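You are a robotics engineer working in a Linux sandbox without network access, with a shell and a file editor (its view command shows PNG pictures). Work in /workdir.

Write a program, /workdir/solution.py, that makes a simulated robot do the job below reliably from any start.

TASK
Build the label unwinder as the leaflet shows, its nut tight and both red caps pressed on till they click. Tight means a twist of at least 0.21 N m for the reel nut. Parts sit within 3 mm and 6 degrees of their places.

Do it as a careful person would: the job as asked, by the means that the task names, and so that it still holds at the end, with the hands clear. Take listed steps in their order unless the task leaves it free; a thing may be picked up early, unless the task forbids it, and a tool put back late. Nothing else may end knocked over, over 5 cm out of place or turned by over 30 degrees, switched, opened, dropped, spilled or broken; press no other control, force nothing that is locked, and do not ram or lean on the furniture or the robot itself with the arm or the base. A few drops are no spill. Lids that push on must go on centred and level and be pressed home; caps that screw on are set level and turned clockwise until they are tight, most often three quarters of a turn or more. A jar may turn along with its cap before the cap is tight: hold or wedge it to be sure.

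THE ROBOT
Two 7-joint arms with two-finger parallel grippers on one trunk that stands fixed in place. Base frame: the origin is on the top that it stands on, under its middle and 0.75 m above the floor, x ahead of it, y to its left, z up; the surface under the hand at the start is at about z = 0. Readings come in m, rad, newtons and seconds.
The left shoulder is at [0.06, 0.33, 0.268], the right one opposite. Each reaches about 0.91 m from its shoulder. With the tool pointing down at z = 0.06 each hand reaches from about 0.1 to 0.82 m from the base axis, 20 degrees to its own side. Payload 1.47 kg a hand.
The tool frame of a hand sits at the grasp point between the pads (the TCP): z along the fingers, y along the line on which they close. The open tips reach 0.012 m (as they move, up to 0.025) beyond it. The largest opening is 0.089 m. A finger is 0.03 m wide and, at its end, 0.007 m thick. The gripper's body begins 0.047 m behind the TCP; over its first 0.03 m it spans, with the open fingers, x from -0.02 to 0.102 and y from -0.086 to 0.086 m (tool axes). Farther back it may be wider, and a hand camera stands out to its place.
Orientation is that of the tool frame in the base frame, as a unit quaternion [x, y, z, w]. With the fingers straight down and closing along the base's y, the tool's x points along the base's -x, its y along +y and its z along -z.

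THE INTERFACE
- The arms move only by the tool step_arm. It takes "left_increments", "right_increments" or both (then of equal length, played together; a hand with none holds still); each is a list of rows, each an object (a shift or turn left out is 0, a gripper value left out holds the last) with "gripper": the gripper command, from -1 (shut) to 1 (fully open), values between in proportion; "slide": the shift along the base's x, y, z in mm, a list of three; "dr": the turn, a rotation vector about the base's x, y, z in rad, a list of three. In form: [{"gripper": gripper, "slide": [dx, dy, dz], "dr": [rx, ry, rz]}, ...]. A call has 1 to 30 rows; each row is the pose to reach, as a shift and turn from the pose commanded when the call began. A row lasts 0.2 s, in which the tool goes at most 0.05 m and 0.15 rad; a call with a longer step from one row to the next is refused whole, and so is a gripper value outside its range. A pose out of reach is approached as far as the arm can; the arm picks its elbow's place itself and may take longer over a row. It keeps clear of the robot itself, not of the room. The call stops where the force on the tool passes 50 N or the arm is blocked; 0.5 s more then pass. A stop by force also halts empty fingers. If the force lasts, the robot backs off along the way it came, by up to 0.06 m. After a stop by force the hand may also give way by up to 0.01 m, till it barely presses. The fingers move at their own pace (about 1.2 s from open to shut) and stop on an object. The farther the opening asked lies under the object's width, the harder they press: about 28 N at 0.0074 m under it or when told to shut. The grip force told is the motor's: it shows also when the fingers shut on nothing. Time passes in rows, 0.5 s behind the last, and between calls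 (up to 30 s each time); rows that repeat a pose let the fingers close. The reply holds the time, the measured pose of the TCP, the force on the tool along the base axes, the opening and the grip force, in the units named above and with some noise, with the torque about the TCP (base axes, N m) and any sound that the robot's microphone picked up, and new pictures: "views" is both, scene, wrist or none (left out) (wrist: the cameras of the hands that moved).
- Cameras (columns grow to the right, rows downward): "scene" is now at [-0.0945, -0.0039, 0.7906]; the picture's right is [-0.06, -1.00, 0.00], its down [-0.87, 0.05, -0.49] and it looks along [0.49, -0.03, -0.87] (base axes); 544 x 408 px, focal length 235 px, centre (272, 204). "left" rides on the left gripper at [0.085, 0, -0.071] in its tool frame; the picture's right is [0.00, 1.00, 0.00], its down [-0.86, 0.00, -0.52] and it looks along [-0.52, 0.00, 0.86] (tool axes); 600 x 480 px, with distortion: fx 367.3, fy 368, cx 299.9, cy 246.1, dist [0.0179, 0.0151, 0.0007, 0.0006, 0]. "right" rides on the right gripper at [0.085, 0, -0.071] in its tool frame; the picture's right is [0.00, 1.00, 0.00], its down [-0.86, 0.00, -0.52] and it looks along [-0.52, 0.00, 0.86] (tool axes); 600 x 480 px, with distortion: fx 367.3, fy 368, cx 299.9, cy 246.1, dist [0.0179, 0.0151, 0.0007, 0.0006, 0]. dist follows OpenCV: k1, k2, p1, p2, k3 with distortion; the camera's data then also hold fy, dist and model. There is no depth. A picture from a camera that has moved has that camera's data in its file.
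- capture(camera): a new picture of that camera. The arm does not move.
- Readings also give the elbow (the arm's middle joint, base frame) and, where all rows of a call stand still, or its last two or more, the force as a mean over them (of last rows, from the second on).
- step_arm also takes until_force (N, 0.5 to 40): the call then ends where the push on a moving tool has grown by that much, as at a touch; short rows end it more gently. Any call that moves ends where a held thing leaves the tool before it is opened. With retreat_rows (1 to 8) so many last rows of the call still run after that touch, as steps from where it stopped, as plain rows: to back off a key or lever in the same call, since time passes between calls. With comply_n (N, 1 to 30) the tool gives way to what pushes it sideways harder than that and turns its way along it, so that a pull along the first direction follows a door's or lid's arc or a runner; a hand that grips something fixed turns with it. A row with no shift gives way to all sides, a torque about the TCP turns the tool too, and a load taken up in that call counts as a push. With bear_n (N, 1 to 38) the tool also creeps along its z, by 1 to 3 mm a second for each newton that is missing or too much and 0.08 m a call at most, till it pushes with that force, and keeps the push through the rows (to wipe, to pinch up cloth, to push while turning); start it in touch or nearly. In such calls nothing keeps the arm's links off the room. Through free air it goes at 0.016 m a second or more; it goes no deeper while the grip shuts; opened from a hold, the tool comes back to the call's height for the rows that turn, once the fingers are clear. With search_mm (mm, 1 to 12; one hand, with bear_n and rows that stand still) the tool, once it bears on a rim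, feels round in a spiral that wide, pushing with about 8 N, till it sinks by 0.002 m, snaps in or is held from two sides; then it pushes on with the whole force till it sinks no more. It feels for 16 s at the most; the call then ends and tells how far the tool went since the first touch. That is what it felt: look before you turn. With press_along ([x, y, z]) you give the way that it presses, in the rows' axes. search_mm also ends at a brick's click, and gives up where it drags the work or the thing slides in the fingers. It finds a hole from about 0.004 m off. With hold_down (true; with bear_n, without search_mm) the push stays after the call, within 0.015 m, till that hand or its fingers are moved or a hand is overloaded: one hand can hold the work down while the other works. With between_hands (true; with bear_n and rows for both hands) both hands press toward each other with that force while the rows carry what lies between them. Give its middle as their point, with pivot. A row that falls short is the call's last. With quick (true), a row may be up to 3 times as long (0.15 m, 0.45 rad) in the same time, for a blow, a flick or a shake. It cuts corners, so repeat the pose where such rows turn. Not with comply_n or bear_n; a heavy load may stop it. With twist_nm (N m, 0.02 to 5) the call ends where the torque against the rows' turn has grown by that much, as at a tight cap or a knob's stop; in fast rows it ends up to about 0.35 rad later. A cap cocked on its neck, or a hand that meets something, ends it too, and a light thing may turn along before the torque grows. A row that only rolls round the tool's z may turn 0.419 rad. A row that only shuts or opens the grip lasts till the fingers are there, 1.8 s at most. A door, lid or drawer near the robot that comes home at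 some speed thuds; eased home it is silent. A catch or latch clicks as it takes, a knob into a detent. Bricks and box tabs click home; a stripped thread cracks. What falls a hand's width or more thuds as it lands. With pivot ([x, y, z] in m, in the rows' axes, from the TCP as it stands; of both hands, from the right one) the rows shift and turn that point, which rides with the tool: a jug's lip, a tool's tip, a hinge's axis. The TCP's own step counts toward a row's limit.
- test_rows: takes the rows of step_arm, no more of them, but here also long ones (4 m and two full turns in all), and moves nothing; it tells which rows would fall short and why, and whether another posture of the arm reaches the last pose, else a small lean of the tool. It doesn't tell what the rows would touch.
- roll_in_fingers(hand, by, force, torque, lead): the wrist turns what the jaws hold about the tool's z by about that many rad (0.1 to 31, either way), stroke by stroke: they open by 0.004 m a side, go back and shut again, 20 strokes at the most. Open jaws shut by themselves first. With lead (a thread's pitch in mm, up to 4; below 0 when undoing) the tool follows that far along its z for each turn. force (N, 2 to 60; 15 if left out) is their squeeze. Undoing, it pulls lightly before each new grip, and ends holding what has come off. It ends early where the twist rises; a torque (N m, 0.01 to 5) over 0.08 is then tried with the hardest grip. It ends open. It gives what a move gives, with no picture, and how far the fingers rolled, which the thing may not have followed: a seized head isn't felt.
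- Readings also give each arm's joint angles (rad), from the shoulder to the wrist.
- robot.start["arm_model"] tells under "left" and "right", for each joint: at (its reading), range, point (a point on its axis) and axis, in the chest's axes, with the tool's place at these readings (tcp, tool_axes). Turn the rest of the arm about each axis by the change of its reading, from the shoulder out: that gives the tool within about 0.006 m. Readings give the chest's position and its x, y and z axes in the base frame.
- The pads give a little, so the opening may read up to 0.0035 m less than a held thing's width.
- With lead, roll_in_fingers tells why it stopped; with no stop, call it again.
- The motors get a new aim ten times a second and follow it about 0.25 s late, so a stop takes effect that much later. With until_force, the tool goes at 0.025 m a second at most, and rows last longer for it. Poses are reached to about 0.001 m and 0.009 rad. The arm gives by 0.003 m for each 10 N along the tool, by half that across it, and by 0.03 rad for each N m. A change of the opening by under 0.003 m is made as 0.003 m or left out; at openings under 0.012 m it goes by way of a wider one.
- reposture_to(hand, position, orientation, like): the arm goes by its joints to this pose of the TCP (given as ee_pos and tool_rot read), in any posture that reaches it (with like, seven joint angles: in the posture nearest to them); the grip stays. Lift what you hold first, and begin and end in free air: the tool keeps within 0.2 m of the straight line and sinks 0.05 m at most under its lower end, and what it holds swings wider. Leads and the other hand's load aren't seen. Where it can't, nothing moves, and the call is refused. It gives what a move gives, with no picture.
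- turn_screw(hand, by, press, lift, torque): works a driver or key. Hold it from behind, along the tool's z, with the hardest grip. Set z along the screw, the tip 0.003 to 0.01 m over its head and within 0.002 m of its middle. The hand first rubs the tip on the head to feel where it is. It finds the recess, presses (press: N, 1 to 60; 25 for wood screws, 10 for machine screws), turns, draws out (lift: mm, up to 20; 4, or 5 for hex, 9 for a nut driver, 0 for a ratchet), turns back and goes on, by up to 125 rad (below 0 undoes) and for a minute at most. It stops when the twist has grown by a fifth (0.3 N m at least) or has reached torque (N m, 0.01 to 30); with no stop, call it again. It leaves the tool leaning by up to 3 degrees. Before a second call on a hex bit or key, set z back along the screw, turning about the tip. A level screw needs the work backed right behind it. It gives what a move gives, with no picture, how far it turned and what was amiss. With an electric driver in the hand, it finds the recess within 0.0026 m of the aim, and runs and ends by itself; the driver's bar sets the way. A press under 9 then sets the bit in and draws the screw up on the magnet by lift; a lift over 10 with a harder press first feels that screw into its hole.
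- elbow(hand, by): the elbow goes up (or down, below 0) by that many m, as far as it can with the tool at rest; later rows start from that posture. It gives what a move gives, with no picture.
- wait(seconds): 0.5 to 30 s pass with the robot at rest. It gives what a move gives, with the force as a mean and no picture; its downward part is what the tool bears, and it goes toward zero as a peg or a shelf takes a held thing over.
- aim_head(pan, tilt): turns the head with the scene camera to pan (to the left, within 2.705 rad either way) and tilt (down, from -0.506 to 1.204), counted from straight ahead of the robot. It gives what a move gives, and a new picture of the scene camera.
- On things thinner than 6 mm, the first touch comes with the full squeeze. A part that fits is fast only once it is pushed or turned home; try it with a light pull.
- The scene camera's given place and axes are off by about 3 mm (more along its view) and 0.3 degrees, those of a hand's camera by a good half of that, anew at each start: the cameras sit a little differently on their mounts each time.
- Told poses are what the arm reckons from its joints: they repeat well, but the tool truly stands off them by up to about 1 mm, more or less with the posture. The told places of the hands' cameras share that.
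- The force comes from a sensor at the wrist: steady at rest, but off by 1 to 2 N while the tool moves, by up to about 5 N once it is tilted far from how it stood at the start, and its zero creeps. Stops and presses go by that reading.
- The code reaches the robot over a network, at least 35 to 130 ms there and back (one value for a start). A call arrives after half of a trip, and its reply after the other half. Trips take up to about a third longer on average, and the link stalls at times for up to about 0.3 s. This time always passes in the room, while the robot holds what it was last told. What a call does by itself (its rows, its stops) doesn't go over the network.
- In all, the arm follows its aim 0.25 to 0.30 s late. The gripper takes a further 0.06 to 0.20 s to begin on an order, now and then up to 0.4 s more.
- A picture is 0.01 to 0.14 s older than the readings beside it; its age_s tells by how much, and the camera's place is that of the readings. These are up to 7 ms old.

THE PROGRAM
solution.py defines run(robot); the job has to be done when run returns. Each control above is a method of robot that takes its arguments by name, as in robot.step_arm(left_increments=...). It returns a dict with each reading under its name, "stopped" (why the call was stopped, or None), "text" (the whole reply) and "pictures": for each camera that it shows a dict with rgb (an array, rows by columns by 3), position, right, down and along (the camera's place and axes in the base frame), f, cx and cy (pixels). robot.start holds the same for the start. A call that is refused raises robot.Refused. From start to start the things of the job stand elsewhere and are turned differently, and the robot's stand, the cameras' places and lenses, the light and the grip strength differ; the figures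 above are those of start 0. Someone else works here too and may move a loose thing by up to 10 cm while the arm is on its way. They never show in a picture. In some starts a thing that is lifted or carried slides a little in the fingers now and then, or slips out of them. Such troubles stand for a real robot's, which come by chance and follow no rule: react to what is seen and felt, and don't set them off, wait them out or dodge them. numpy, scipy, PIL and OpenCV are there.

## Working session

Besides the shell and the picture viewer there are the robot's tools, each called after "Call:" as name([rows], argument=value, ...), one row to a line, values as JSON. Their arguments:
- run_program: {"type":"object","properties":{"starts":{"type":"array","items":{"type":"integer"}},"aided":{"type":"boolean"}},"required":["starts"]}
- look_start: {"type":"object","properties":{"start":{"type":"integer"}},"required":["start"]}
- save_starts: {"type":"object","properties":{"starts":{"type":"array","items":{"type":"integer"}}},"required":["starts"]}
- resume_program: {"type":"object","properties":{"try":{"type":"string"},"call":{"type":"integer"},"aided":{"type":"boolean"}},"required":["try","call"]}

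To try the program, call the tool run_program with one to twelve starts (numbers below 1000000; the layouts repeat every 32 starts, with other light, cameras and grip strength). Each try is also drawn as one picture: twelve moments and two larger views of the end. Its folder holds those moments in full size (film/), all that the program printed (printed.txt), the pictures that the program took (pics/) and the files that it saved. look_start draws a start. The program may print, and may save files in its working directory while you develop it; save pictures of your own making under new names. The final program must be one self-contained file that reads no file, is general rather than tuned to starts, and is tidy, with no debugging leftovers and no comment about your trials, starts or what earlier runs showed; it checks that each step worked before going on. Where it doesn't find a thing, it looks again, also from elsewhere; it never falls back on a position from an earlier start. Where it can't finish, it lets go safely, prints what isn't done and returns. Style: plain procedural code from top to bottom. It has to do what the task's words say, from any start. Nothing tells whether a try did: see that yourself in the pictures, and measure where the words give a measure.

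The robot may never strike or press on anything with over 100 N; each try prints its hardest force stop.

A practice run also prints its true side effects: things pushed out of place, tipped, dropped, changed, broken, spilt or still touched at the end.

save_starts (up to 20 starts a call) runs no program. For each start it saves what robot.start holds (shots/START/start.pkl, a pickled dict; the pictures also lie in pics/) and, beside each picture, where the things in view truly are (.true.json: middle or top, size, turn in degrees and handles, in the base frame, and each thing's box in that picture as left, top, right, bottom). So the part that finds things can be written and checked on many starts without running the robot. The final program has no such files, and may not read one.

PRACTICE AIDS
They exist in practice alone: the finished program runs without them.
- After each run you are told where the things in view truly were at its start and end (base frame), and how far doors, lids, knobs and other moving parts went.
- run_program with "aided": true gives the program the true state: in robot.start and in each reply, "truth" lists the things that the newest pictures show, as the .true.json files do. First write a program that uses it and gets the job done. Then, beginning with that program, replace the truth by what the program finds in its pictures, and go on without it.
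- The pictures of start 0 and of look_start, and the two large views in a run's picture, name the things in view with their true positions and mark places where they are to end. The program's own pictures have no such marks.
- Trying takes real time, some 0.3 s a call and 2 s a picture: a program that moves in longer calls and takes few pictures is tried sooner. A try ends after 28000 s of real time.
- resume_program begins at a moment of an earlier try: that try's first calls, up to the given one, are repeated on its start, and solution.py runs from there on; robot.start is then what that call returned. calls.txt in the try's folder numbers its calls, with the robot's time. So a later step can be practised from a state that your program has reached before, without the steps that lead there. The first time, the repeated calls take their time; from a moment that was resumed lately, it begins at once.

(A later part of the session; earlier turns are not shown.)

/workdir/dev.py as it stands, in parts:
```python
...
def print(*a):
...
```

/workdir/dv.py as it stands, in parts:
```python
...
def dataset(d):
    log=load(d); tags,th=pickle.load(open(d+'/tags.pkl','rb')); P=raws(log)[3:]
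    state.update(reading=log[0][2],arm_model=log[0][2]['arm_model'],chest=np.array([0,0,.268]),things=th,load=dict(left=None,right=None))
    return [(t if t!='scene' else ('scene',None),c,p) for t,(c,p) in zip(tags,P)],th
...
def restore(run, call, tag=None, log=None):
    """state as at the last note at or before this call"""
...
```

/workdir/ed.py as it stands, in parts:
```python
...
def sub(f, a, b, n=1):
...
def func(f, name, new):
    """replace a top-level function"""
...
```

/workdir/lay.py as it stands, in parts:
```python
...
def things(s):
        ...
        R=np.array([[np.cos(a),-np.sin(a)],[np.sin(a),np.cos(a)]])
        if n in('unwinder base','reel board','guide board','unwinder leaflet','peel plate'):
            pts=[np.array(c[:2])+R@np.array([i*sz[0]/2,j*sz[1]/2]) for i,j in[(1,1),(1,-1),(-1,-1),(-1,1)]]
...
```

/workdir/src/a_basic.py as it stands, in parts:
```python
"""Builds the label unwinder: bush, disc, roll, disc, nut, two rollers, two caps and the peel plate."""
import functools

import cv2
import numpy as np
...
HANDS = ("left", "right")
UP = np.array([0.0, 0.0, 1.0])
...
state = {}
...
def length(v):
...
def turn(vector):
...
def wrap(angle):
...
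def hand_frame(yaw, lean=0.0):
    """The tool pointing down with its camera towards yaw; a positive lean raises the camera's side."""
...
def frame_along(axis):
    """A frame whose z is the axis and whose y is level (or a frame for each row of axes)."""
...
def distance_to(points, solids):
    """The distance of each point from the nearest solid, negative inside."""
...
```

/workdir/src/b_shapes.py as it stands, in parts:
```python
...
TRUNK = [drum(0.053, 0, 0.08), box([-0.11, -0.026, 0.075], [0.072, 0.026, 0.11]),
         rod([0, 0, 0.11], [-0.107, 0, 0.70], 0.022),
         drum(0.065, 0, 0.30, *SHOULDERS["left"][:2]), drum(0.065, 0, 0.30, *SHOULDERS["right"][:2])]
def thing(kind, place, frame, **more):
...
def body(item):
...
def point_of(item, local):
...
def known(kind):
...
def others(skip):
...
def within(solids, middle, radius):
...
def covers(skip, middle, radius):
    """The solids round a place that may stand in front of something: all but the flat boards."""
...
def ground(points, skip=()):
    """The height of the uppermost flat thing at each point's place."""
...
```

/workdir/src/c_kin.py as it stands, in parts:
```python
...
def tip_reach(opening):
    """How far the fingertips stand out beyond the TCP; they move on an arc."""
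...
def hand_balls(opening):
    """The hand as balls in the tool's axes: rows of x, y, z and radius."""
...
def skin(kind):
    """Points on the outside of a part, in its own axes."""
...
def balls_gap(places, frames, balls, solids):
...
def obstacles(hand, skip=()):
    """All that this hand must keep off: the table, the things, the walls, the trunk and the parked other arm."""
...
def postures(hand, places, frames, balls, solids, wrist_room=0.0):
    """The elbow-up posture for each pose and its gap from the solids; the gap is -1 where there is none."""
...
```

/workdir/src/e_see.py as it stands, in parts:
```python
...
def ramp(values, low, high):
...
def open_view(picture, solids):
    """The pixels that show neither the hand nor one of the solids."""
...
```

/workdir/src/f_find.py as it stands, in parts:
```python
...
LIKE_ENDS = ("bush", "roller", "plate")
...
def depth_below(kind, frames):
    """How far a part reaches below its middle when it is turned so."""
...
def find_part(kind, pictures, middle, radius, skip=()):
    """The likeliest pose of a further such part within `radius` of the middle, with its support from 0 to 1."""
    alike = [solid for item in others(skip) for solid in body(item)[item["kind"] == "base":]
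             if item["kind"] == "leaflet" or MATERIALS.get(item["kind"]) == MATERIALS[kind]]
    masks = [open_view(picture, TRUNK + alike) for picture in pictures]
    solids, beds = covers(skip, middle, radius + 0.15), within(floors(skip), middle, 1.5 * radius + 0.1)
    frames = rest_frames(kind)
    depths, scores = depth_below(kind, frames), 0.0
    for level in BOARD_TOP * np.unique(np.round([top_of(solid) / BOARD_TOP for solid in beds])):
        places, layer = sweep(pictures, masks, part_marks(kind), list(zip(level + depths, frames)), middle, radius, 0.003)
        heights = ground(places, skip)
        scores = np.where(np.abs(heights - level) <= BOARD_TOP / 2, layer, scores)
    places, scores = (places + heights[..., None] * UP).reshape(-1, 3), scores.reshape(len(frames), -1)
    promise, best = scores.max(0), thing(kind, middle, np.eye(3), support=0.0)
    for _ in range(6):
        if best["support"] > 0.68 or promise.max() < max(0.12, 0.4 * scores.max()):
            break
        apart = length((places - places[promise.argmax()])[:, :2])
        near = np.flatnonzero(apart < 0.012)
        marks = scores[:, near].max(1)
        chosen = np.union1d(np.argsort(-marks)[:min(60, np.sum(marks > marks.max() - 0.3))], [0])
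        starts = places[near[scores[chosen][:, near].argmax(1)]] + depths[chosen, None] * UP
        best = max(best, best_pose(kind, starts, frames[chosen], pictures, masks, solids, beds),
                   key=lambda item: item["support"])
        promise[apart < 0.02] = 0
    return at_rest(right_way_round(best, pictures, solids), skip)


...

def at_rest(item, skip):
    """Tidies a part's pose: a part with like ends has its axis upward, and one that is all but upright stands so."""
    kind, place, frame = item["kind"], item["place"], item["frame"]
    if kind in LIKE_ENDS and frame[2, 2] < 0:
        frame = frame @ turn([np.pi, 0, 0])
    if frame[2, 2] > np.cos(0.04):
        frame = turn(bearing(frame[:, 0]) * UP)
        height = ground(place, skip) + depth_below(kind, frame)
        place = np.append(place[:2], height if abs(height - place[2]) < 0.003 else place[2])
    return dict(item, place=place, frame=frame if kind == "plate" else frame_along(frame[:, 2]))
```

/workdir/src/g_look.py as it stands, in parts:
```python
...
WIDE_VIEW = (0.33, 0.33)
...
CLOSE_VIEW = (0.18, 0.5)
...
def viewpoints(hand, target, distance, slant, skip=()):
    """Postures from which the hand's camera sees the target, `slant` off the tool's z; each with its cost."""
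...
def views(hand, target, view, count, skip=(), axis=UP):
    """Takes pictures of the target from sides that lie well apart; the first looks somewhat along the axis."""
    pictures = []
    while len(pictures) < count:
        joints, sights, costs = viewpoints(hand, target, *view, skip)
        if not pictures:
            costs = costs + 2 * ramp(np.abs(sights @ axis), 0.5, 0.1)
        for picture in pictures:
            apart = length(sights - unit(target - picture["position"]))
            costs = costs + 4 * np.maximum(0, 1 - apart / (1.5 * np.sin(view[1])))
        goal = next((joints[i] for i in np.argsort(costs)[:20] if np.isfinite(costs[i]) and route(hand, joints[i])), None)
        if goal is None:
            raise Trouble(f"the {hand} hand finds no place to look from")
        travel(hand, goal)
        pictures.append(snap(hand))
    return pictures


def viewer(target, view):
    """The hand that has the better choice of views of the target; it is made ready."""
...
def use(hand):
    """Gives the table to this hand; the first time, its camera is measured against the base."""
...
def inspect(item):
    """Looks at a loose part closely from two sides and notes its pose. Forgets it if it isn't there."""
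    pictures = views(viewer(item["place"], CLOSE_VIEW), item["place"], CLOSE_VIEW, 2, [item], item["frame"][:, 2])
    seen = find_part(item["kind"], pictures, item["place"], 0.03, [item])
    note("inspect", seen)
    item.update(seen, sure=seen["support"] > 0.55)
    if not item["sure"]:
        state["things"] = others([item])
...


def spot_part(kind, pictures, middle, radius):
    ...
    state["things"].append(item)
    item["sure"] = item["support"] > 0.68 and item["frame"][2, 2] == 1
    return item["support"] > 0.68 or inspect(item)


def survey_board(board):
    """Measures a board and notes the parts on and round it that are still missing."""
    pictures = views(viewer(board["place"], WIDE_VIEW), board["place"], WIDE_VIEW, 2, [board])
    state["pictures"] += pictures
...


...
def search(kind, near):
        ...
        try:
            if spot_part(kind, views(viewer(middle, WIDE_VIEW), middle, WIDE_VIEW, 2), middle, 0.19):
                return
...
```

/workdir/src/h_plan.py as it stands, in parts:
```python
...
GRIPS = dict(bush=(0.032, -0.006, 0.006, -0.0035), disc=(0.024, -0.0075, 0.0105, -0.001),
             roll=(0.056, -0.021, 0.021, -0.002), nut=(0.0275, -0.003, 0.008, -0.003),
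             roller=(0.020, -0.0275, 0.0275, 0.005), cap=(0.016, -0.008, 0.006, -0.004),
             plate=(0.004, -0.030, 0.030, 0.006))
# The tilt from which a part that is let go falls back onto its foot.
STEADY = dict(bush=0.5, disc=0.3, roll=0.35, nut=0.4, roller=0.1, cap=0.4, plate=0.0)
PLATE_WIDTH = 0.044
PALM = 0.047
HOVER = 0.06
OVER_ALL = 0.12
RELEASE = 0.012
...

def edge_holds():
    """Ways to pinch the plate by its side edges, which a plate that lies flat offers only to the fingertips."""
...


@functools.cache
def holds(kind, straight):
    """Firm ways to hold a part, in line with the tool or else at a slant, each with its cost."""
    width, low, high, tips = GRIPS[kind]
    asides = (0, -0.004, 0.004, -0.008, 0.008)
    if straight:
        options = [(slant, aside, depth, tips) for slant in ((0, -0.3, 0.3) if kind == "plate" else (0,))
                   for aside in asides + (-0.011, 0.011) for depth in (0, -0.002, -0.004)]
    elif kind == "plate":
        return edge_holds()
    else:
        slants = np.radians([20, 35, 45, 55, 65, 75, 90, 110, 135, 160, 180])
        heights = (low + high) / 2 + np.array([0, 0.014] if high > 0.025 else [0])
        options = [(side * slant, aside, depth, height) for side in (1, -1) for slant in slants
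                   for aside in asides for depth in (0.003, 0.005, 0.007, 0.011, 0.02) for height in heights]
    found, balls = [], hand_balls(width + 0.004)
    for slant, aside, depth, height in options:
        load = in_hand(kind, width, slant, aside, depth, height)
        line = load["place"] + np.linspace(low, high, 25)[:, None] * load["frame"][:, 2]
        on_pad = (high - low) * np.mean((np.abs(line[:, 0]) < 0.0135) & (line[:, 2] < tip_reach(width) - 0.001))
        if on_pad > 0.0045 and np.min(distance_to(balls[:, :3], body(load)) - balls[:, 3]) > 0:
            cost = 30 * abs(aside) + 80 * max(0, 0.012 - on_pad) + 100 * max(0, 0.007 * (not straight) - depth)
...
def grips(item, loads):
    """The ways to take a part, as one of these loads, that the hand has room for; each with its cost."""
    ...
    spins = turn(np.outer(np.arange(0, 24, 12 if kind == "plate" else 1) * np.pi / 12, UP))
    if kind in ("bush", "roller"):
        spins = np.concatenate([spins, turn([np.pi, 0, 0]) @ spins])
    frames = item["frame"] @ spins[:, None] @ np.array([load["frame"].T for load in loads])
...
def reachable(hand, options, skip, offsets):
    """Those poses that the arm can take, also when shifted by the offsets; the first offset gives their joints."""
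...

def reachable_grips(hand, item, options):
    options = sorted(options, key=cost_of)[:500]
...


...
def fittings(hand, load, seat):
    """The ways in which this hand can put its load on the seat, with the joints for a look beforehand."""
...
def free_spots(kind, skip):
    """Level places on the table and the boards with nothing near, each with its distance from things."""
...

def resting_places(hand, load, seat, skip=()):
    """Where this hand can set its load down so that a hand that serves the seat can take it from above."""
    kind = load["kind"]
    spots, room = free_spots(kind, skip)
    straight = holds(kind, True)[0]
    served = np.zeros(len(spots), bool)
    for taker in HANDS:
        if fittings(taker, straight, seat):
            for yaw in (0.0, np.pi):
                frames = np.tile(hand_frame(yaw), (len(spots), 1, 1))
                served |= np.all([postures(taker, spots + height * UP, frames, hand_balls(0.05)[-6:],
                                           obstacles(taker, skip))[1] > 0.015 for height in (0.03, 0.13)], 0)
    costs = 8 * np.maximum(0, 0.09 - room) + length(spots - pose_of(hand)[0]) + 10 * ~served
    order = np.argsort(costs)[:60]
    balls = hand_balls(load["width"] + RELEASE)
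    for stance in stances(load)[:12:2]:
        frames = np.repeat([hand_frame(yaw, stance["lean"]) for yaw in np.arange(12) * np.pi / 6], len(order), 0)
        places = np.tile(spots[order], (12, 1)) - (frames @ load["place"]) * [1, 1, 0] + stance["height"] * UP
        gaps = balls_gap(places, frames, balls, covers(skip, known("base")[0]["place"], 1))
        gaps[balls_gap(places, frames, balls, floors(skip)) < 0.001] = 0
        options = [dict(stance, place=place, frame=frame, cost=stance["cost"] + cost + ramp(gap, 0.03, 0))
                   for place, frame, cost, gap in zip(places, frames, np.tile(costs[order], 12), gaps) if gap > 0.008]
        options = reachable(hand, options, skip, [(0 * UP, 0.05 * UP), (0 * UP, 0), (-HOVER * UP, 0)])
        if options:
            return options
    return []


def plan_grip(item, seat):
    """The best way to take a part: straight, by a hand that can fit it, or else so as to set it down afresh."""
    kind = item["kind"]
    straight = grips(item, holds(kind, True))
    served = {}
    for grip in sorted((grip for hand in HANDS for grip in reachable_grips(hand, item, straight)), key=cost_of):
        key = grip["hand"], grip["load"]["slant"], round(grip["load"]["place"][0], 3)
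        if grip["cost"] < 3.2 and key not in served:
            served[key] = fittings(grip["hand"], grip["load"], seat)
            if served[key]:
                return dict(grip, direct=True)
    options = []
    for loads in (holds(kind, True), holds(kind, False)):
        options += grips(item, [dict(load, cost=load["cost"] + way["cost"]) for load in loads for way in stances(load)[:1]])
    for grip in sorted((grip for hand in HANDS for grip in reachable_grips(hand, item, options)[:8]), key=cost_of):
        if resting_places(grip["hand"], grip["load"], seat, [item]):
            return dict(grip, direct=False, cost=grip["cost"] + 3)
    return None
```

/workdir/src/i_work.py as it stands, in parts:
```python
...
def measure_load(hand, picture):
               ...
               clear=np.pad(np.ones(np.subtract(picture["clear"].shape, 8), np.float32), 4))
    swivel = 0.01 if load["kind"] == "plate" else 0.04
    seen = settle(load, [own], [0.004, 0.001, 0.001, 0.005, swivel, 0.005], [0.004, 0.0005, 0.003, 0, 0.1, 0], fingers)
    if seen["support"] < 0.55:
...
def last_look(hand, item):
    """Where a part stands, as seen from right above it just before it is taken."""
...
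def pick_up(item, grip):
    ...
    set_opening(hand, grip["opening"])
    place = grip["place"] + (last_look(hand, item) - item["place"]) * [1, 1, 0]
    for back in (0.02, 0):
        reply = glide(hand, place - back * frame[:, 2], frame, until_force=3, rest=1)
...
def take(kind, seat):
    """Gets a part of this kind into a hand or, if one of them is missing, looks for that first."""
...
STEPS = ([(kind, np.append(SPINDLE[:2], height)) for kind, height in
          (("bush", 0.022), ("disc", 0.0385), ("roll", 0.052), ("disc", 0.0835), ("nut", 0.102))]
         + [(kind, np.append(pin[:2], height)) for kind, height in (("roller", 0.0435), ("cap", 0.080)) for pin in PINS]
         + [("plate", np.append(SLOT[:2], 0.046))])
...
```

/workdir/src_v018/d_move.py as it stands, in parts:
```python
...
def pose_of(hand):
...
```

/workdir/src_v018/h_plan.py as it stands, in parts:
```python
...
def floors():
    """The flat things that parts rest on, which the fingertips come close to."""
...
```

View /workdir/a.png

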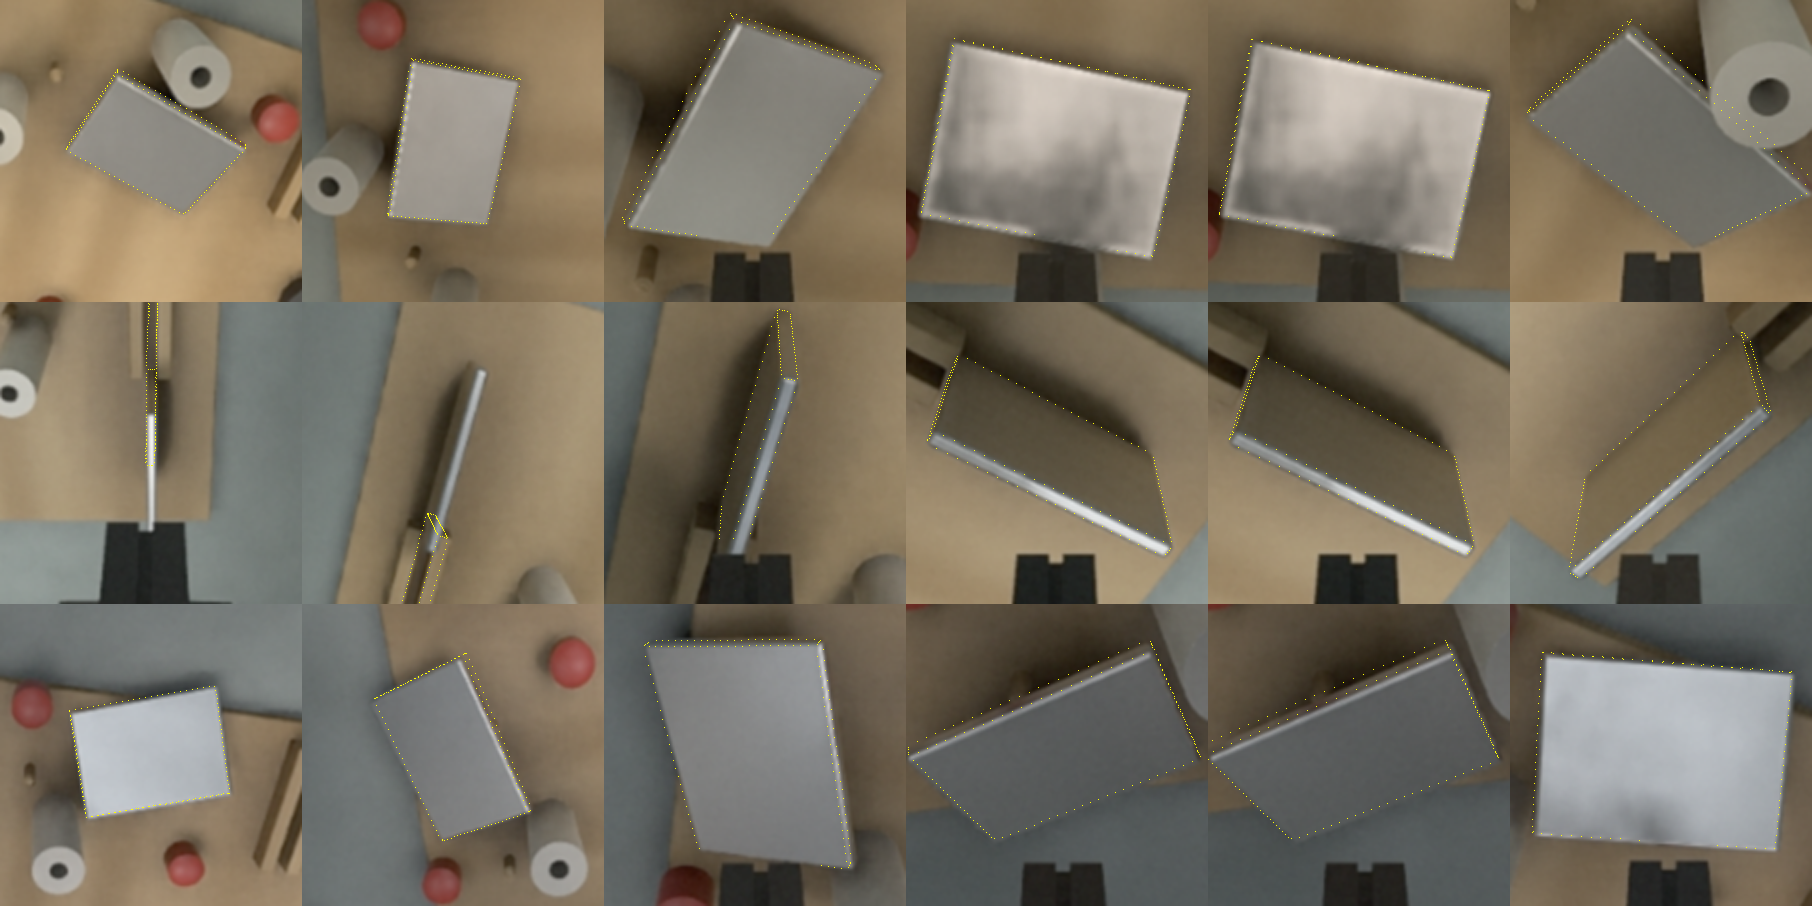

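```bash
cd /workdir && export OMP_NUM_THREADS=1 OPENBLAS_NUM_THREADS=1 && cp -r src src_v020 && python3 - <<'E'
from ed import *
sub('f_find.py','''    masks = [open_view(picture, TRUNK + alike) for picture in pictures]
    solids, beds = covers(skip, middle, radius + 0.15), within(floors(skip), middle, 1.5 * radius + 0.1)
''','''    solids, beds = covers(skip, middle, radius + 0.15), within(floors(skip), middle, 1.5 * radius + 0.1)
    masks = [open_view(picture, solids if kind == "plate" else TRUNK + alike) for picture in pictures]
''')
func('f_find.py','at_rest','''
def at_rest(item, skip):
    """Tidies a part's pose: a part with like ends has its axis upward, and one that is all but level rests so."""
    kind, place, frame = item["kind"], item["place"], item["frame"]
    if kind in LIKE_ENDS and frame[2, 2] < 0:
        frame = frame @ turn([np.pi, 0, 0])
    for axis in frame.T[0 if kind == "plate" else 2:]:
        if abs(axis[2]) > np.cos(0.04):
            frame = turn(np.cross(axis, UP) * np.sign(axis[2])) @ frame
            height = ground(place, skip) + depth_below(kind, frame)
            place = np.append(place[:2], height if abs(height - place[2]) < 0.0035 else place[2])
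    return dict(item, place=place, frame=frame if kind == "plate" else frame_along(frame[:, 2]))
''')
# looking
sub('g_look.py','''lie well apart; the first looks somewhat along the axis."""''','''lie well apart and look somewhat along the axis."""''')
sub('g_look.py','''        if not pictures:
            costs = costs + 2 * ramp(np.abs(sights @ axis), 0.5, 0.1)
''','''        costs = costs + 2 * ramp(np.abs(sights @ axis), 0.55, 0.1)
''')
func('g_look.py','viewer','''
def look(target, view, skip=(), axis=UP):
    """Two pictures of the target, by the hand that has the better choice of views."""
    choice = {hand: np.exp(-2 * viewpoints(hand, target, *view, skip)[2]).sum() * (2 if hand == state["active"] else 1)
              for hand in HANDS}
    return views(use(max(choice, key=choice.get)), target, view, 2, skip, axis)
''')
sub('g_look.py','''    pictures = views(viewer(item["place"], CLOSE_VIEW), item["place"], CLOSE_VIEW, 2, [item], item["frame"][:, 2])
''','''    pictures = look(item["place"], CLOSE_VIEW, [item], item["frame"][:, 2] if item["kind"] == "cap" else UP)
''')
sub('g_look.py','''views(viewer(board["place"], WIDE_VIEW), board["place"], WIDE_VIEW, 2, [board])''','''look(board["place"], WIDE_VIEW, [board])''')
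sub('g_look.py','''views(viewer(middle, WIDE_VIEW), middle, WIDE_VIEW, 2)''','''look(middle, WIDE_VIEW)''')
sub('g_look.py','''item["frame"][2, 2] == 1''','''item["frame"][2, 2] > 0.9999 and kind != "plate"''')
# planning
sub('h_plan.py','''STEADY = dict(bush=0.5, disc=0.3, roll=0.35, nut=0.4, roller=0.1, cap=0.4, plate=0.0)
PLATE_WIDTH = 0.044
''','''STEADY = dict(bush=0.5, disc=0.3, roll=0.35, nut=0.4, roller=0.1, cap=0.4, plate=0.03)
''')
func('h_plan.py','in_hand','''
def in_hand(kind, across, slant, aside, depth, height):
    """A part in the tool's axes, between pads that close along its x, y or z axis (`across` is 0, 1 or 2).

    Its length leans towards the camera by `slant`; its middle line, `height` from the part's middle,
    passes `aside` of the pads' middle and `depth` behind the fingertips."""
    width = 2 * np.abs(skin(kind)[:, across]).max() if across else GRIPS[kind][0]
    frame = turn([0, np.pi - slant, 0])
    place = [aside, 0, tip_reach(width) - depth] - height * frame[:, 2]
    quarter = turn(np.pi / 2 * np.array([across == 2, 0, across == 0]))
    return thing(kind, place, frame @ quarter, width=width, across=across, slant=slant, dig=0.0)
''')
func('h_plan.py','edge_holds','''
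@functools.cache
def other_holds(kind):
    """Ways to hold a round part by its two ends, or the plate by two opposite edges; each with its cost.

    A plate that lies flat offers its edges only to a corner of each pad, which has to dig down to the table."""
    if kind != "plate":
        return [[dict(in_hand(kind, 2, 0.0, aside, depth, 0.0), cost=1 + 30 * abs(aside) - 100 * depth)
                 for aside in ASIDES for depth in (0.0, 0.003, 0.006)]]
    found = [[], []]
    for across, side, degrees, bite in itertools.product((1, 2), (1, -1), (45, 55, 65, 75, 90), (0.0008, 0.004, 0.01)):
        slant = np.radians(degrees)
        aside = side * (0.015 * (degrees < 90) - bite * np.cos(slant))
        load = in_hand(kind, across, side * slant, aside, bite * np.sin(slant), 0.008)
        found[across - 1].append(dict(load, cost=2 - slant - 100 * bite, dig=max(0.0, 0.0028 - bite)))
    return found
''')
func('h_plan.py','holds','''
@functools.cache
def holds(kind, straight):
    """Firm ways to hold a part, in line with the tool or else at a slant, each with its cost."""
    width, low, high, tips = GRIPS[kind]
    if straight:
        slants, depths, heights = (0, 0.3)[:1 + (kind == "plate")], (0, -0.002, -0.004), [tips]
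    else:
        slants, depths = np.radians([20, 35, 45, 55, 65, 75, 90, 110, 135, 150, 160, 180]), (-0.001, 0.001, 0.003, 0.005, 0.007, 0.011, 0.02)
        heights = (low + high) / 2 + np.array([0, 0.014] if high > 0.025 else [0])
    found, balls = [], hand_balls(width + 0.004)
    for slant, aside, depth, height in itertools.product(np.union1d(slants, np.negative(slants)), ASIDES, depths, heights):
        load = in_hand(kind, 0, slant, aside, depth, height)
        line = load["place"] + np.linspace(low, high, 25)[:, None] * load["frame"][:, 2]
        bites = np.minimum(0.0145 - np.abs(line[:, 0]), tip_reach(width) - line[:, 2])
        on_pad = (high - low) * np.mean(bites > 0.001)
        if on_pad > 0.0045 and bites.max() > 0.0029 and np.min(distance_to(balls[:, :3], body(load)) - balls[:, 3]) > 0:
            cost = 20 * abs(aside) + 80 * max(0, 0.012 - on_pad) + 150 * max(0, 0.007 - bites.max())
            found.append(dict(load, cost=cost + 2 * straight * abs(slant)))
    return sorted(found, key=cost_of)
''')
sub('h_plan.py','''PALM = 0.047
''','''ASIDES = (0, -0.004, 0.004, -0.008, 0.008, -0.011, 0.011)
PALM = 0.047
''')
sub('a_basic.py','import functools\n','import functools\nimport itertools\n')
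sub('h_plan.py','''    if kind in ("bush", "roller"):
        spins''','''    if kind in LIKE_ENDS:
        spins''')
func('h_plan.py','stances','''
def landing_cost(kind, up):
    """How far from standing on its foot a part ends that is let go with this direction, in its own axes, upward."""
    tilt = np.arccos(np.clip(abs(up[2]) if kind in LIKE_ENDS else up[2], -1, 1))
    if tilt < STEADY[kind]:
        return (tilt / STEADY[kind]) ** 2
    if kind == "plate":
        return 4 if abs(up[1]) > np.cos(STEADY[kind]) else 10 - 2 * abs(up[0]) if abs(up[0]) > 0.9 else np.inf
    if abs(tilt - np.pi / 2) < 0.35 and kind != "disc":
        return 6 + 6 * abs(tilt - np.pi / 2)
    return 15 if tilt > np.pi - 0.2 else np.inf


def stances(load):
    """Leans of the hand at which it can leave its load on a flat top; cheapest first."""
    kind, found = load["kind"], []
    balls = np.vstack([hand_balls(load["width"]), hand_balls(load["width"] + RELEASE)])
    squared = wrap(2 * np.arctan2(load["frame"][0], -load["frame"][2])) / 2
    for lean in np.append(np.radians(np.arange(-50, 70, 5)), np.clip(squared, -1.2, 1.45)):
        frame = hand_frame(0.0, lean)
        cost = landing_cost(kind, frame[2] @ load["frame"])
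        if cost < np.inf:
            height = depth_below(kind, frame @ load["frame"]) - frame[2] @ load["place"]
            drop = max(0, 0.0015 - np.min(height + balls[:, :3] @ frame[2] - balls[:, 3]))
            if drop < 0.025 * STEADY[kind]:
                found.append(dict(lean=lean, height=height + drop, drop=drop, cost=cost + 400 * drop + 0.6 * lean ** 2))
    return sorted(found, key=cost_of)
''')
sub('h_plan.py','''    costs = 8 * np.maximum(0, 0.09 - room) + length(spots - pose_of(hand)[0]) + 10 * ~served
''','''    costs = 8 * np.maximum(0, 0.09 - room) + length(spots - [0.35, 0, 0]) + 10 * ~served
''')
sub('h_plan.py','''    for loads in (holds(kind, True), holds(kind, False)):
''','''    for loads in [holds(kind, True), holds(kind, False)] + other_holds(kind):
''')
sub('i_work.py','''    swivel = 0.01 if load["kind"] == "plate" else 0.04
''','''    swivel = 0.04 if load["kind"] != "plate" else 0.1 if load["across"] else 0.01
''')
sub('i_work.py','''(last_look(hand, item) - item["place"]) * [1, 1, 0]
''','''(last_look(hand, item) - item["place"]) * [1, 1, 0] - grip["load"]["dig"] * UP
''')
E
cat > u2.py <<'E'
from dv import *
import time
log,pic=restore('020_start63',220)
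state['things']=others(known('plate'))
it=[t for t in known('nut')][0]; base=known('base')[0]; gb=known('guide board')[0]
def T(tag,kind,place,frame):
    it.update(kind=kind,place=np.array(place),frame=frame); seat=dict(STEPS)[kind]; t0=time.time()
    g=plan_grip(it,seat)
    if g:
        l=g['load']; r=None if g['direct'] else resting_places(g['hand'],l,seat,[it])[0]
        print(tag,kind,g['hand'],f"c{g['cost']:.1f} across {l['across']} slant {np.degrees(l['slant']):.0f} picklean {np.degrees(np.arcsin(g['frame'][2,0])):.0f} {l['place']*1000}",r and f"rest {r['place']} lean {np.degrees(r['lean']):.0f} drop {r['drop']*1000:.1f} c{r['cost']:.1f}",f"{time.time()-t0:.0f}s",flush=True)
    else: print(tag,kind,'NONE',f"{time.time()-t0:.0f}s",flush=True)
D=frame_along([0.001,0,-1])
for k in ('nut','cap'):
    T('down on base',k,[.2924,-.1832,.024],D); T('down',k,[.25,-.3,depth_below(k,D)+.002*(k=='cap')],D)
T('down','roll',[.25,-.3,.021],D)
for k,r in (('cap',.008),('roller',.01),('nut',.0138),('roll',.028),('bush',.016)):
    T('lying',k,[.25,-.3,r],frame_along([1,1,0]))
    T('lying along base',k,point_of(base,[-.05,.0655+r,r]),frame_along(base['frame'][:,0]))
    T('lying along base',k,point_of(base,[.08,-.0655-r,r]),frame_along(base['frame'][:,0]))
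for y in (0,1,2):
    T('flat','plate',[.25,-.3,.0017],turn(y*UP)@turn([0,np.pi/2,0]))
T('side','plate',[.25,-.3,.0217],turn([np.pi/2,0,0]))
T('lean','plate',[.25,-.3,.011],turn([0,1.15,0])@turn([np.pi/2,0,0]))
T('up','plate',[.25,-.3,.03],np.eye(3))
T('near mast','bush',[.01,-.166,.006],np.eye(3))
E
python3 u2.py
```

```text
down on base nut left c19.0 across 0 slant -180 picklean 0 [-4.     0.    21.372] rest [0.2    0.021  0.0374] lean 0 drop 0.0 c15.2 3s
down nut left c12.8 across 0 slant -135 picklean 45 [-9.2322  0.     22.1042] rest [0.2415 0.0405 0.0382] lean -30 drop 0.6 c8.2 4s
down on base cap left c12.0 across 0 slant 160 picklean -20 [-7.658   0.     26.9033] rest [ 0.2683 -0.3394  0.0268] lean 65 drop 0.0 c8.8 3s
down cap left c11.3 across 0 slant 160 picklean -20 [-7.658   0.     26.9033] rest [ 0.2683 -0.3394  0.0268] lean 65 drop 0.0 c8.8 7s
down roll left c9.9 across 0 slant -135 picklean 45 [-11.       0.      22.9711] rest [0.174  0.025  0.0442] lean -45 drop 0.0 c16.6 11s
lying cap left c7.4 across 0 slant -55 picklean 35 [-4.8192  0.     23.39  ] rest [0.24   0.0413 0.0382] lean -35 drop 3.5 c2.6 3s
lying along base cap left c11.5 across 2 slant 0 picklean 15 [11.      0.     24.9636] rest [0.2095 0.0305 0.041 ] lean 0 drop 0.0 c6.2 2s
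lying along base cap left c10.8 across 2 slant 0 picklean 0 [-11.       0.      21.9636] rest [0.2   0.014 0.038] lean 0 drop 0.0 c6.2 2s
lying roller left c4.9 across 0 slant -55 picklean 35 [ 7.4681  0.     32.0301] rest [0.175 0.078 0.06 ] lean -55 drop 0.0 c0.8 6s
lying along base roller left c10.2 across 2 slant 0 picklean 0 [-11.       0.      16.1416] rest [0.2    0.014  0.0341] lean 0 drop 0.0 c6.2 4s
lying along base roller left c10.1 across 2 slant 0 picklean 0 [-11.       0.      16.1416] rest [0.2    0.014  0.0341] lean 0 drop 0.0 c6.2 4s
lying nut left c4.9 across 0 slant -65 picklean 25 [ 6.2658  0.     22.9286] rest [0.2191 0.0398 0.0397] lean -45 drop 0.3 c1.5 3s
lying along base nut left c10.3 across 2 slant 0 picklean 15 [ 8.      0.     21.9636] rest [0.2069 0.029  0.0434] lean 0 drop 0.0 c6.2 2s
lying along base nut left c10.0 across 2 slant 0 picklean 0 [-8.      0.     18.9636] rest [0.2    0.017  0.0404] lean 0 drop 0.0 c6.2 2s
lying roll left c3.9 across 0 slant -55 picklean 35 [ 0.      0.     18.9711] rest [0.2183 0.0384 0.0469] lean -45 drop 0.0 c10.8 4s
lying along base roll left c5.1 across 0 slant 65 picklean -24 [-8.      0.     22.9711] rest [ 0.2671 -0.3612  0.0417] lean 60 drop 0.0 c11.3 3s
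lying along base roll right c4.5 across 0 slant 55 picklean -35 [ 0.      0.     20.9711] rest [0.2611 0.217  0.0368] lean 50 drop 0.0 c11.3 3s
lying bush left c4.2 across 0 slant -65 picklean 25 [ 4.      0.     19.6717] rest [0.2202 0.0417 0.0378] lean -40 drop 0.0 c11.3 4s
lying along base bush left c8.2 across 0 slant 90 picklean 0 [-8.      0.     21.6717] rest [ 0.2641 -0.3419  0.0286] lean 65 drop 0.0 c13.0 2s
lying along base bush left c6.8 across 0 slant -90 picklean 0 [-4.      0.     21.6717] rest [ 0.2655 -0.341   0.0252] lean 65 drop 0.2 c13.2 2s
flat plate left c5.3 across 1 slant 65 picklean -25 [ 7.4114  0.     26.397 ] rest [ 0.2734 -0.3365  0.0344] lean 65 drop 0.0 c2.1 3s
flat plate left c5.6 across 1 slant 75 picklean -15 [ 7.0655  0.     25.039 ] rest [0.2    0.0299 0.0404] lean -5 drop 0.0 c8.3 3s
flat plate left c5.3 across 1 slant 65 picklean -25 [ 7.4114  0.     26.397 ] rest [ 0.2734 -0.3365  0.0344] lean 65 drop 0.0 c2.1 3s
side plate right c4.1 across 0 slant 45 picklean -45 [-9.8995  0.     33.3146] rest [0.2357 0.2167 0.0606] lean 45 drop 0.0 c1.1 6s
lean plate left c7.7 across 2 slant 55 picklean -11 [ 2.711   0.     17.6318] rest [0.141  0.025  0.0376] lean 55 drop 0.0 c5.1 3s
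up plate left c0.0 across 0 slant 0 picklean 0 [-0.      0.     34.4151] None 0s
near mast bush NONE 4s
```

```bash
cd /workdir && export OMP_NUM_THREADS=1 OPENBLAS_NUM_THREADS=1 && cat > u4.py <<'E'
from dv import *
import lay
log,pic=restore('020_start63',220)
state['things']=[]
print(np.array(state['arm_model']['left']['range']).T)
parts=np.array([t['centre'][:2] for s in lay.L for t in lay.things(s) if t['name'] not in('unwinder base','reel board','guide board','unwinder leaflet') and t['centre'][2]<.1])
ys=np.arange(.65,-.66,-.025)
for x in np.arange(.8,-.16,-.025):
    row=''
    P=np.array([[x,y,.008] for y in ys]); best=np.full(len(ys),9)
    for k,leans in ((2,(.6,-.6)),(1,(.35,-.35)),(0,(0,))):
      for h in HANDS:
        F=np.repeat([hand_frame(y,l) for y in np.arange(8)*np.pi/4 for l in leans],len(ys),0); Q=np.tile(P,(len(F)//len(ys),1))-.022*F[:,:,2]
        ok=np.all([postures(h,Q+o,F,hand_balls(.04)[-6:],obstacles(h))[1]>.008 for o in (0,.06*UP)],0).reshape(-1,len(ys)).any(0)
        best[ok]=k
    for y,b in zip(ys,best):
        has=np.any(np.all(np.abs(parts-[x,y])<=.0125,1))
        row+=({0:'o',1:'A',2:'B',9:'X'} if has else {0:'.',1:'1',2:'2',9:'#'})[b]+' '
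    print(f"{x:5.2f}",row)
E
python3 u4.py
```

```text
[[-3.0543 -2.0246 -3.0543 -0.0524 -3.0543 -1.6581 -3.0543]
 [ 3.0543  2.0595  3.0543  3.1591  3.0543  3.1067  3.0543]]
 0.80 2 1 1 1 1 1 1 1 1 1 1 1 1 1 1 1 1 1 1 1 1 1 1 1 1 2 2 2 1 1 1 1 1 1 1 1 1 1 1 1 1 1 1 1 1 1 1 1 1 1 1 1 2 
 0.78 1 1 1 1 1 1 1 1 1 1 1 1 . . . 1 1 1 1 1 1 1 1 1 1 1 1 1 1 1 1 1 1 1 1 1 1 A . . o 1 1 1 1 1 1 1 1 1 1 1 1 
 0.75 1 1 1 1 1 1 . . . . . . . . . . . . . . . 1 1 1 1 1 1 1 1 1 1 1 . . . . o . . . . . . . . . . 1 1 1 1 1 1 
 0.72 1 1 1 . . . . . . . . . . . . . . . . . . . . . 1 1 1 1 1 . . . . . . . o . . . o . . . . . . . . . 1 1 1 
 0.70 . . . . . . . . . . . . . . . . . . . . . . . . . . 1 . . . . . . . o . . . . . . . . . . . . . . . . . . 
 0.67 . . . . . . . . . . . . . . . . . . . . . . . . . . . . . . . . . o . o . . . o . . . . . . . . . . . . . 
 0.65 . . . . . . . . . . . . . . . . . . . . . . . . . . . . . . . . . . . . . o . o . . o . . . . . . . . . . 
 0.62 . . . . . . . . . . . . . . . . . . . . . . . . . . . . . . . . . . . o o . o o . . . . . . . . . . . . . 
 0.60 . . . . . . . . . . . . . . . . . . . . . . . . . . . . . . . . . . . o . o o o o . o . o . . . . . . . . 
 0.57 . . . . . . . . . . . . . . . . . . . . . . . . . . . . . . . . . o o o o o o o o o o . . . . . . . . . . 
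 0.55 . . . . . . . . . . . . . . . . . . . . . . . . . . . . . . . . . o o o o o o . o o . o . . . . . . . . . 
 0.52 . . . . . . . . . . . . . . . . . . . . . . . . . . . . . . . . . . o . o o o o o . o o . o . . . . . . . 
 0.50 . . . . . . . . . . . . . . . . . . . . . . . . . . . . . . . . o o o o o o o . o . o o o . . . . . . . . 
 0.47 . . . . . . . . . . . . . . . . . . . . . . . . . . . . . . . o . . . o o . o o o o o o o o . . . . . . . 
 0.45 . . . . . . . . . . . . . . . . . . . . . . . . . . . . . . . o . . . o o o o o . . o o . o . . . . . . . 
 0.42 . . . . . . . . . . . . . . . . . . . . . . . . . . . . . . . . . . . o o o o o . . . . . . o . . . . . . 
 0.40 . . . . . . . . . . . . . . o . . . . . o . . . . . . . . . . . . o o o o o o o o o . . . . . . . . . . . 
 0.37 . . . . . . . . . . . . . . . o o . . o o . . . . . . . . . . o . . o . . o o . . . o o . . . . . . . . . 
 0.35 . . . . . . . . . . . . . . o . o . . . . . . . . . . . . . . . . o . . o . . o o o o . . . . . . . . . . 
 0.32 . . . . . . . . . o o . . . o o . . o o . . . . . . . . . . . . o . . o . . o o . . . . . . . . . . . . . 
 0.30 . . . . . . . . . . 1 1 1 . o . . . o o . . . . o o . . . . . . . . . o o . . . A 1 1 . . . . . . . . . . 
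 0.27 . . . . . . . . 1 1 1 1 . . . o o . . . . . . . o . . . . . . . . . . . . o o o o 1 1 1 1 . . . . . . . . 
 0.25 . . . . . . . 1 1 1 1 1 . . o . . . . . . . o o o o . . . . . . . . . o . . . . . A A 1 1 1 . . . . . . . 
 0.22 . . . . . . 1 1 1 1 A 1 1 . o o . . . o . o o o o o o . . . . . . o . . . . o . 1 1 1 1 1 1 1 . . . . . . 
 0.20 . . . . . 1 1 1 1 1 1 1 1 A 1 1 . . o o o o . o o . . . . . . . o o . . . 1 1 A 1 1 1 1 1 1 1 1 . . . . . 
 0.17 . . . . 1 1 1 1 1 2 2 1 1 1 1 1 1 . . . o o . . . . o o o . . . . . . . 1 1 1 1 1 1 2 2 1 1 1 1 1 . . . . 
 0.15 . . . . 1 1 1 1 2 2 2 2 1 1 1 1 1 1 o o o . . . o o o . . . . . . . . 1 1 A 1 1 1 2 2 2 2 1 1 1 1 . . . . 
 0.12 . . . . 1 1 1 1 2 2 2 2 2 2 2 1 1 1 A o . . . o o o o o o . . . . . 1 1 1 1 2 2 2 2 2 2 2 1 1 1 1 . . . . 
 0.10 . . . 1 1 1 1 2 2 2 # # # # 2 2 1 1 1 o . . o o o A A A . . o . . . 1 1 1 2 2 # # # # 2 2 2 1 1 1 1 . . . 
 0.07 . . . 1 1 1 1 2 2 2 # # # # # 2 2 1 1 . o o o o 1 1 1 1 1 . . . . . 1 1 2 2 # # # # # 2 2 2 1 1 1 1 . . . 
 0.05 . . . 1 1 1 1 2 2 2 # # # # # 2 2 1 1 1 1 1 A . 1 2 # 2 1 . 1 1 1 1 1 1 2 2 # # # # # 2 2 2 1 1 1 1 . . . 
 0.02 . . . 1 1 1 1 2 2 2 # # # # # # # 2 2 1 1 1 1 . 1 2 # 2 1 . 1 1 1 1 2 2 # # # # # # # 2 2 2 1 1 1 1 . . . 
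-0.00 . . . . 1 1 1 2 2 2 2 # # # # # 2 2 2 1 1 A 1 1 2 # # # 2 1 1 1 1 1 2 2 2 # # # # # 2 2 2 2 1 1 1 . . . . 
-0.03 . . . . 1 1 1 1 2 2 2 2 # # # 2 2 2 1 1 1 1 1 1 1 2 # 2 1 1 1 1 1 1 1 2 2 2 # # # 2 2 2 2 1 1 1 1 . . . . 
-0.05 . . . . 1 1 1 1 1 2 2 2 2 2 2 2 2 2 1 1 1 1 . 1 1 2 # 2 1 1 . 1 1 1 1 2 2 2 2 2 2 2 2 2 1 1 1 1 1 . . . . 
-0.08 . . . . . 1 1 1 1 1 2 2 2 2 2 2 1 1 1 1 1 1 . 1 1 2 # 2 1 1 . 1 1 1 1 1 1 2 2 2 2 2 2 1 1 1 1 1 . . . . . 
-0.10 . . . . . . 1 1 1 1 1 1 2 2 2 1 1 1 1 1 1 . . . 1 2 2 2 1 . . . 1 1 1 1 1 1 2 2 2 1 1 1 1 1 1 . . . . . . 
-0.13 . . . . . . 1 1 1 1 1 1 2 2 2 1 1 1 1 1 . . . . 1 1 1 1 1 . . . . 1 1 1 1 1 2 2 2 1 1 1 1 1 1 . . . . . . 
-0.15 . . . . . . . . 1 1 1 1 2 2 1 1 1 1 1 . . . . . . . 1 . . . . . . . 1 1 1 1 1 2 2 1 1 1 1 . . . . . . . . 
```

```bash
cd /workdir && export OMP_NUM_THREADS=1 OPENBLAS_NUM_THREADS=1 && python3 - <<'E'
from ed import *
func('h_plan.py','reachable_grips','''
def cheapest_of_each(options, sort_of):
    """Of each sort of option the cheapest one, cheapest first."""
    return sorted({sort_of(option): option for option in sorted(options, key=cost_of)[::-1]}.values(), key=cost_of)


def reachable_grips(item, options):
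    """For each hand and each sort of hold, the best of these grips that the arm can take."""
    options = cheapest_of_each(options, lambda grip: tuple(grip["frame"].round(2).flat))
    offsets = [(-HOVER * UP, 0), (0 * UP, 0), (0 * UP, HOVER * UP)]
    options = [grip for hand in HANDS for grip in reachable(hand, options, [item], offsets)]
    return cheapest_of_each(options, lambda grip: (grip["hand"], grip["load"]["across"], grip["load"]["slant"]))
''')
func('h_plan.py','plan_grip','''
def plan_grip(item, seat):
    """The best way to take a part: straight, by a hand that can fit it, or else so as to set it down afresh."""
    kind = item["kind"]
    for grip in reachable_grips(item, grips(item, holds(kind, True))):
        if grip["cost"] < 3.2 and fittings(grip["hand"], grip["load"], seat):
            return dict(grip, direct=True)
    options, best = [], None
    for loads in [holds(kind, True), holds(kind, False)] + other_holds(kind):
        options += grips(item, [dict(load, cost=load["cost"] + way["cost"]) for load in loads for way in stances(load)[:1]])
    for grip in reachable_grips(item, options)[:12]:
        if best is None or grip["cost"] + 4.5 < best["cost"]:
            for rest in resting_places(grip["hand"], grip["load"], seat, [item])[:1]:
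                cost = 3 + grip["cost"] + rest["cost"] - stances(grip["load"])[0]["cost"]
                best = dict(grip, direct=False, cost=cost) if best is None or cost < best["cost"] else best
    return best
''')
func('h_plan.py','resting_places','''
def resting_places(hand, load, seat, skip=()):
    """Where this hand can set its load down, best so that a hand that serves the seat can take it from above."""
    spots, room = free_spots(load["kind"], skip)
    served = np.zeros(len(spots), bool)
    for taker in HANDS:
        if any(fittings(taker, straight, seat) for straight in holds(load["kind"], True)[:1]):
            for yaw in (0.0, np.pi):
                frames = np.tile(hand_frame(yaw), (len(spots), 1, 1))
                served |= np.all([postures(taker, spots + height * UP, frames, hand_balls(0.05)[-6:],
                                           obstacles(taker, skip))[1] > 0.015 for height in (0.03, 0.13)], 0)
    costs = 8 * np.maximum(0, 0.09 - room) + length(spots - [0.35, 0, 0]) + 4 * ~served
    order = np.argsort(costs)[:80]
    balls, found = hand_balls(load["width"] + RELEASE), []
    for stance in cheapest_of_each(stances(load), lambda way: round(way["lean"] / 0.25)):
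        if not found or stance["cost"] + costs.min() + 0.5 < found[0]["cost"]:
            frames = np.repeat([hand_frame(yaw, stance["lean"]) for yaw in np.arange(12) * np.pi / 6], len(order), 0)
            places = np.tile(spots[order], (12, 1)) - (frames @ load["place"]) * [1, 1, 0] + stance["height"] * UP
            gaps = balls_gap(places, frames, balls, covers(skip, known("base")[0]["place"], 1))
            gaps[balls_gap(places, frames, balls, floors(skip)) < 0.001] = 0
            options = [dict(stance, place=place, frame=frame, cost=stance["cost"] + cost + ramp(gap, 0.03, 0))
                       for place, frame, cost, gap in zip(places, frames, np.tile(costs[order], 12), gaps) if gap > 0.008]
            found += reachable(hand, options, skip, [(0 * UP, 0.05 * UP), (0 * UP, 0), (-HOVER * UP, 0)])
            found.sort(key=cost_of)
    return found
''')
E
sed -i "s/^state\['things'\]=others(known('plate'))/state['things']=[t for t in others(known('plate')) if 'seat' not in t]/" u2.py; python3 u2.py
```

```text
down on base nut left c14.9 across 0 slant 160 picklean -20 [ 3.1449  0.     21.5228] rest [ 0.1694 -0.025   0.0357] lean 55 drop 2.8 c9.6 3s
down nut left c13.0 across 0 slant -135 picklean 45 [-9.2322  0.     22.1042] rest [0.2415 0.0405 0.0382] lean -30 drop 0.6 c8.2 3s
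down on base cap left c13.3 across 0 slant 160 picklean -20 [-7.658   0.     26.9033] rest [ 0.1169 -0.0903  0.029 ] lean 60 drop 0.0 c8.1 6s
down cap left c12.5 across 0 slant 160 picklean -20 [-7.658   0.     26.9033] rest [ 0.1169 -0.0903  0.029 ] lean 60 drop 0.0 c8.1 6s
down roll left c10.2 across 0 slant 150 picklean -30 [ 0.      0.     22.9711] rest [ 0.1172 -0.0901  0.0392] lean 60 drop 0.0 c7.1 9s
lying cap left c7.6 across 0 slant -55 picklean 35 [-4.8192  0.     23.39  ] rest [0.24   0.0413 0.0382] lean -35 drop 3.5 c2.6 2s
lying along base cap left c11.8 across 2 slant 0 picklean 15 [11.      0.     24.9636] rest [0.2095 0.0305 0.041 ] lean 0 drop 0.0 c6.2 2s
lying along base cap left c11.0 across 2 slant 0 picklean 0 [-11.       0.      21.9636] rest [0.2055 0.0155 0.038 ] lean 0 drop 0.0 c6.2 2s
lying roller left c5.2 across 0 slant -55 picklean 35 [ 7.4681  0.     32.0301] rest [0.175 0.078 0.06 ] lean -55 drop 0.0 c0.8 5s
lying along base roller left c10.4 across 2 slant 0 picklean 0 [-11.       0.      16.1416] rest [0.2055 0.0155 0.0341] lean 0 drop 0.0 c6.2 4s
lying along base roller left c10.4 across 2 slant 0 picklean 0 [-11.       0.      16.1416] rest [0.2055 0.0155 0.0341] lean 0 drop 0.0 c6.2 4s
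lying nut left c5.1 across 0 slant -65 picklean 25 [ 6.2658  0.     22.9286] rest [0.2191 0.0398 0.0397] lean -45 drop 0.3 c1.5 2s
lying along base nut left c10.6 across 2 slant 0 picklean 15 [ 8.      0.     21.9636] rest [0.2069 0.029  0.0434] lean 0 drop 0.0 c6.2 2s
lying along base nut left c10.2 across 2 slant 0 picklean 0 [-8.      0.     18.9636] rest [0.204  0.0181 0.0404] lean 0 drop 0.0 c6.2 2s
lying roll left c4.2 across 0 slant -55 picklean 35 [ 0.      0.     18.9711] rest [0.2183 0.0384 0.0469] lean -45 drop 0.0 c0.8 4s
lying along base roll left c4.3 across 0 slant 55 picklean -35 [ 0.      0.     20.9711] rest [0.183  0.0139 0.0448] lean 50 drop 0.0 c0.8 3s
lying along base roll right c5.3 across 0 slant 55 picklean -35 [ 0.      0.     20.9711] rest [0.2611 0.217  0.0368] lean 50 drop 0.0 c1.3 4s
lying bush left c4.5 across 0 slant -65 picklean 25 [ 4.      0.     19.6717] rest [0.2202 0.0417 0.0378] lean -40 drop 0.0 c1.3 4s
lying along base bush left c8.0 across 0 slant -90 picklean 0 [-4.      0.     21.6717] rest [0.241  0.0345 0.0332] lean 65 drop 0.2 c2.9 2s
lying along base bush left c8.1 across 0 slant 90 picklean 0 [-4.      0.     21.6717] rest [0.241  0.0345 0.0332] lean 65 drop 0.2 c2.9 2s
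flat plate left c6.3 across 1 slant 65 picklean -25 [ 7.4114  0.     26.397 ] rest [ 0.1234 -0.1115  0.0344] lean 65 drop 0.0 c1.8 3s
flat plate left c7.9 across 1 slant 65 picklean -25 [ 7.4114  0.     26.397 ] rest [ 0.1234 -0.1115  0.0344] lean 65 drop 0.0 c1.8 4s
flat plate left c6.4 across 1 slant 65 picklean -25 [ 7.4114  0.     26.397 ] rest [ 0.1234 -0.1115  0.0344] lean 65 drop 0.0 c1.8 3s
side plate left c4.1 across 0 slant 135 picklean 45 [-9.8995  0.     13.5156] rest [0.2167 0.0357 0.0403] lean -45 drop 0.0 c0.6 5s
lean plate left c8.2 across 2 slant 55 picklean -11 [ 2.711   0.     17.6318] rest [ 0.1139 -0.133   0.0296] lean 55 drop 0.0 c5.1 3s
up plate left c0.0 across 0 slant 0 picklean 0 [-0.      0.     30.4151] None 0s
near mast bush left c4.4 across 0 slant -35 picklean -35 [11.      0.     23.6717] rest [0.227  0.0488 0.0414] lean -30 drop 0.0 c0.4 3s
```

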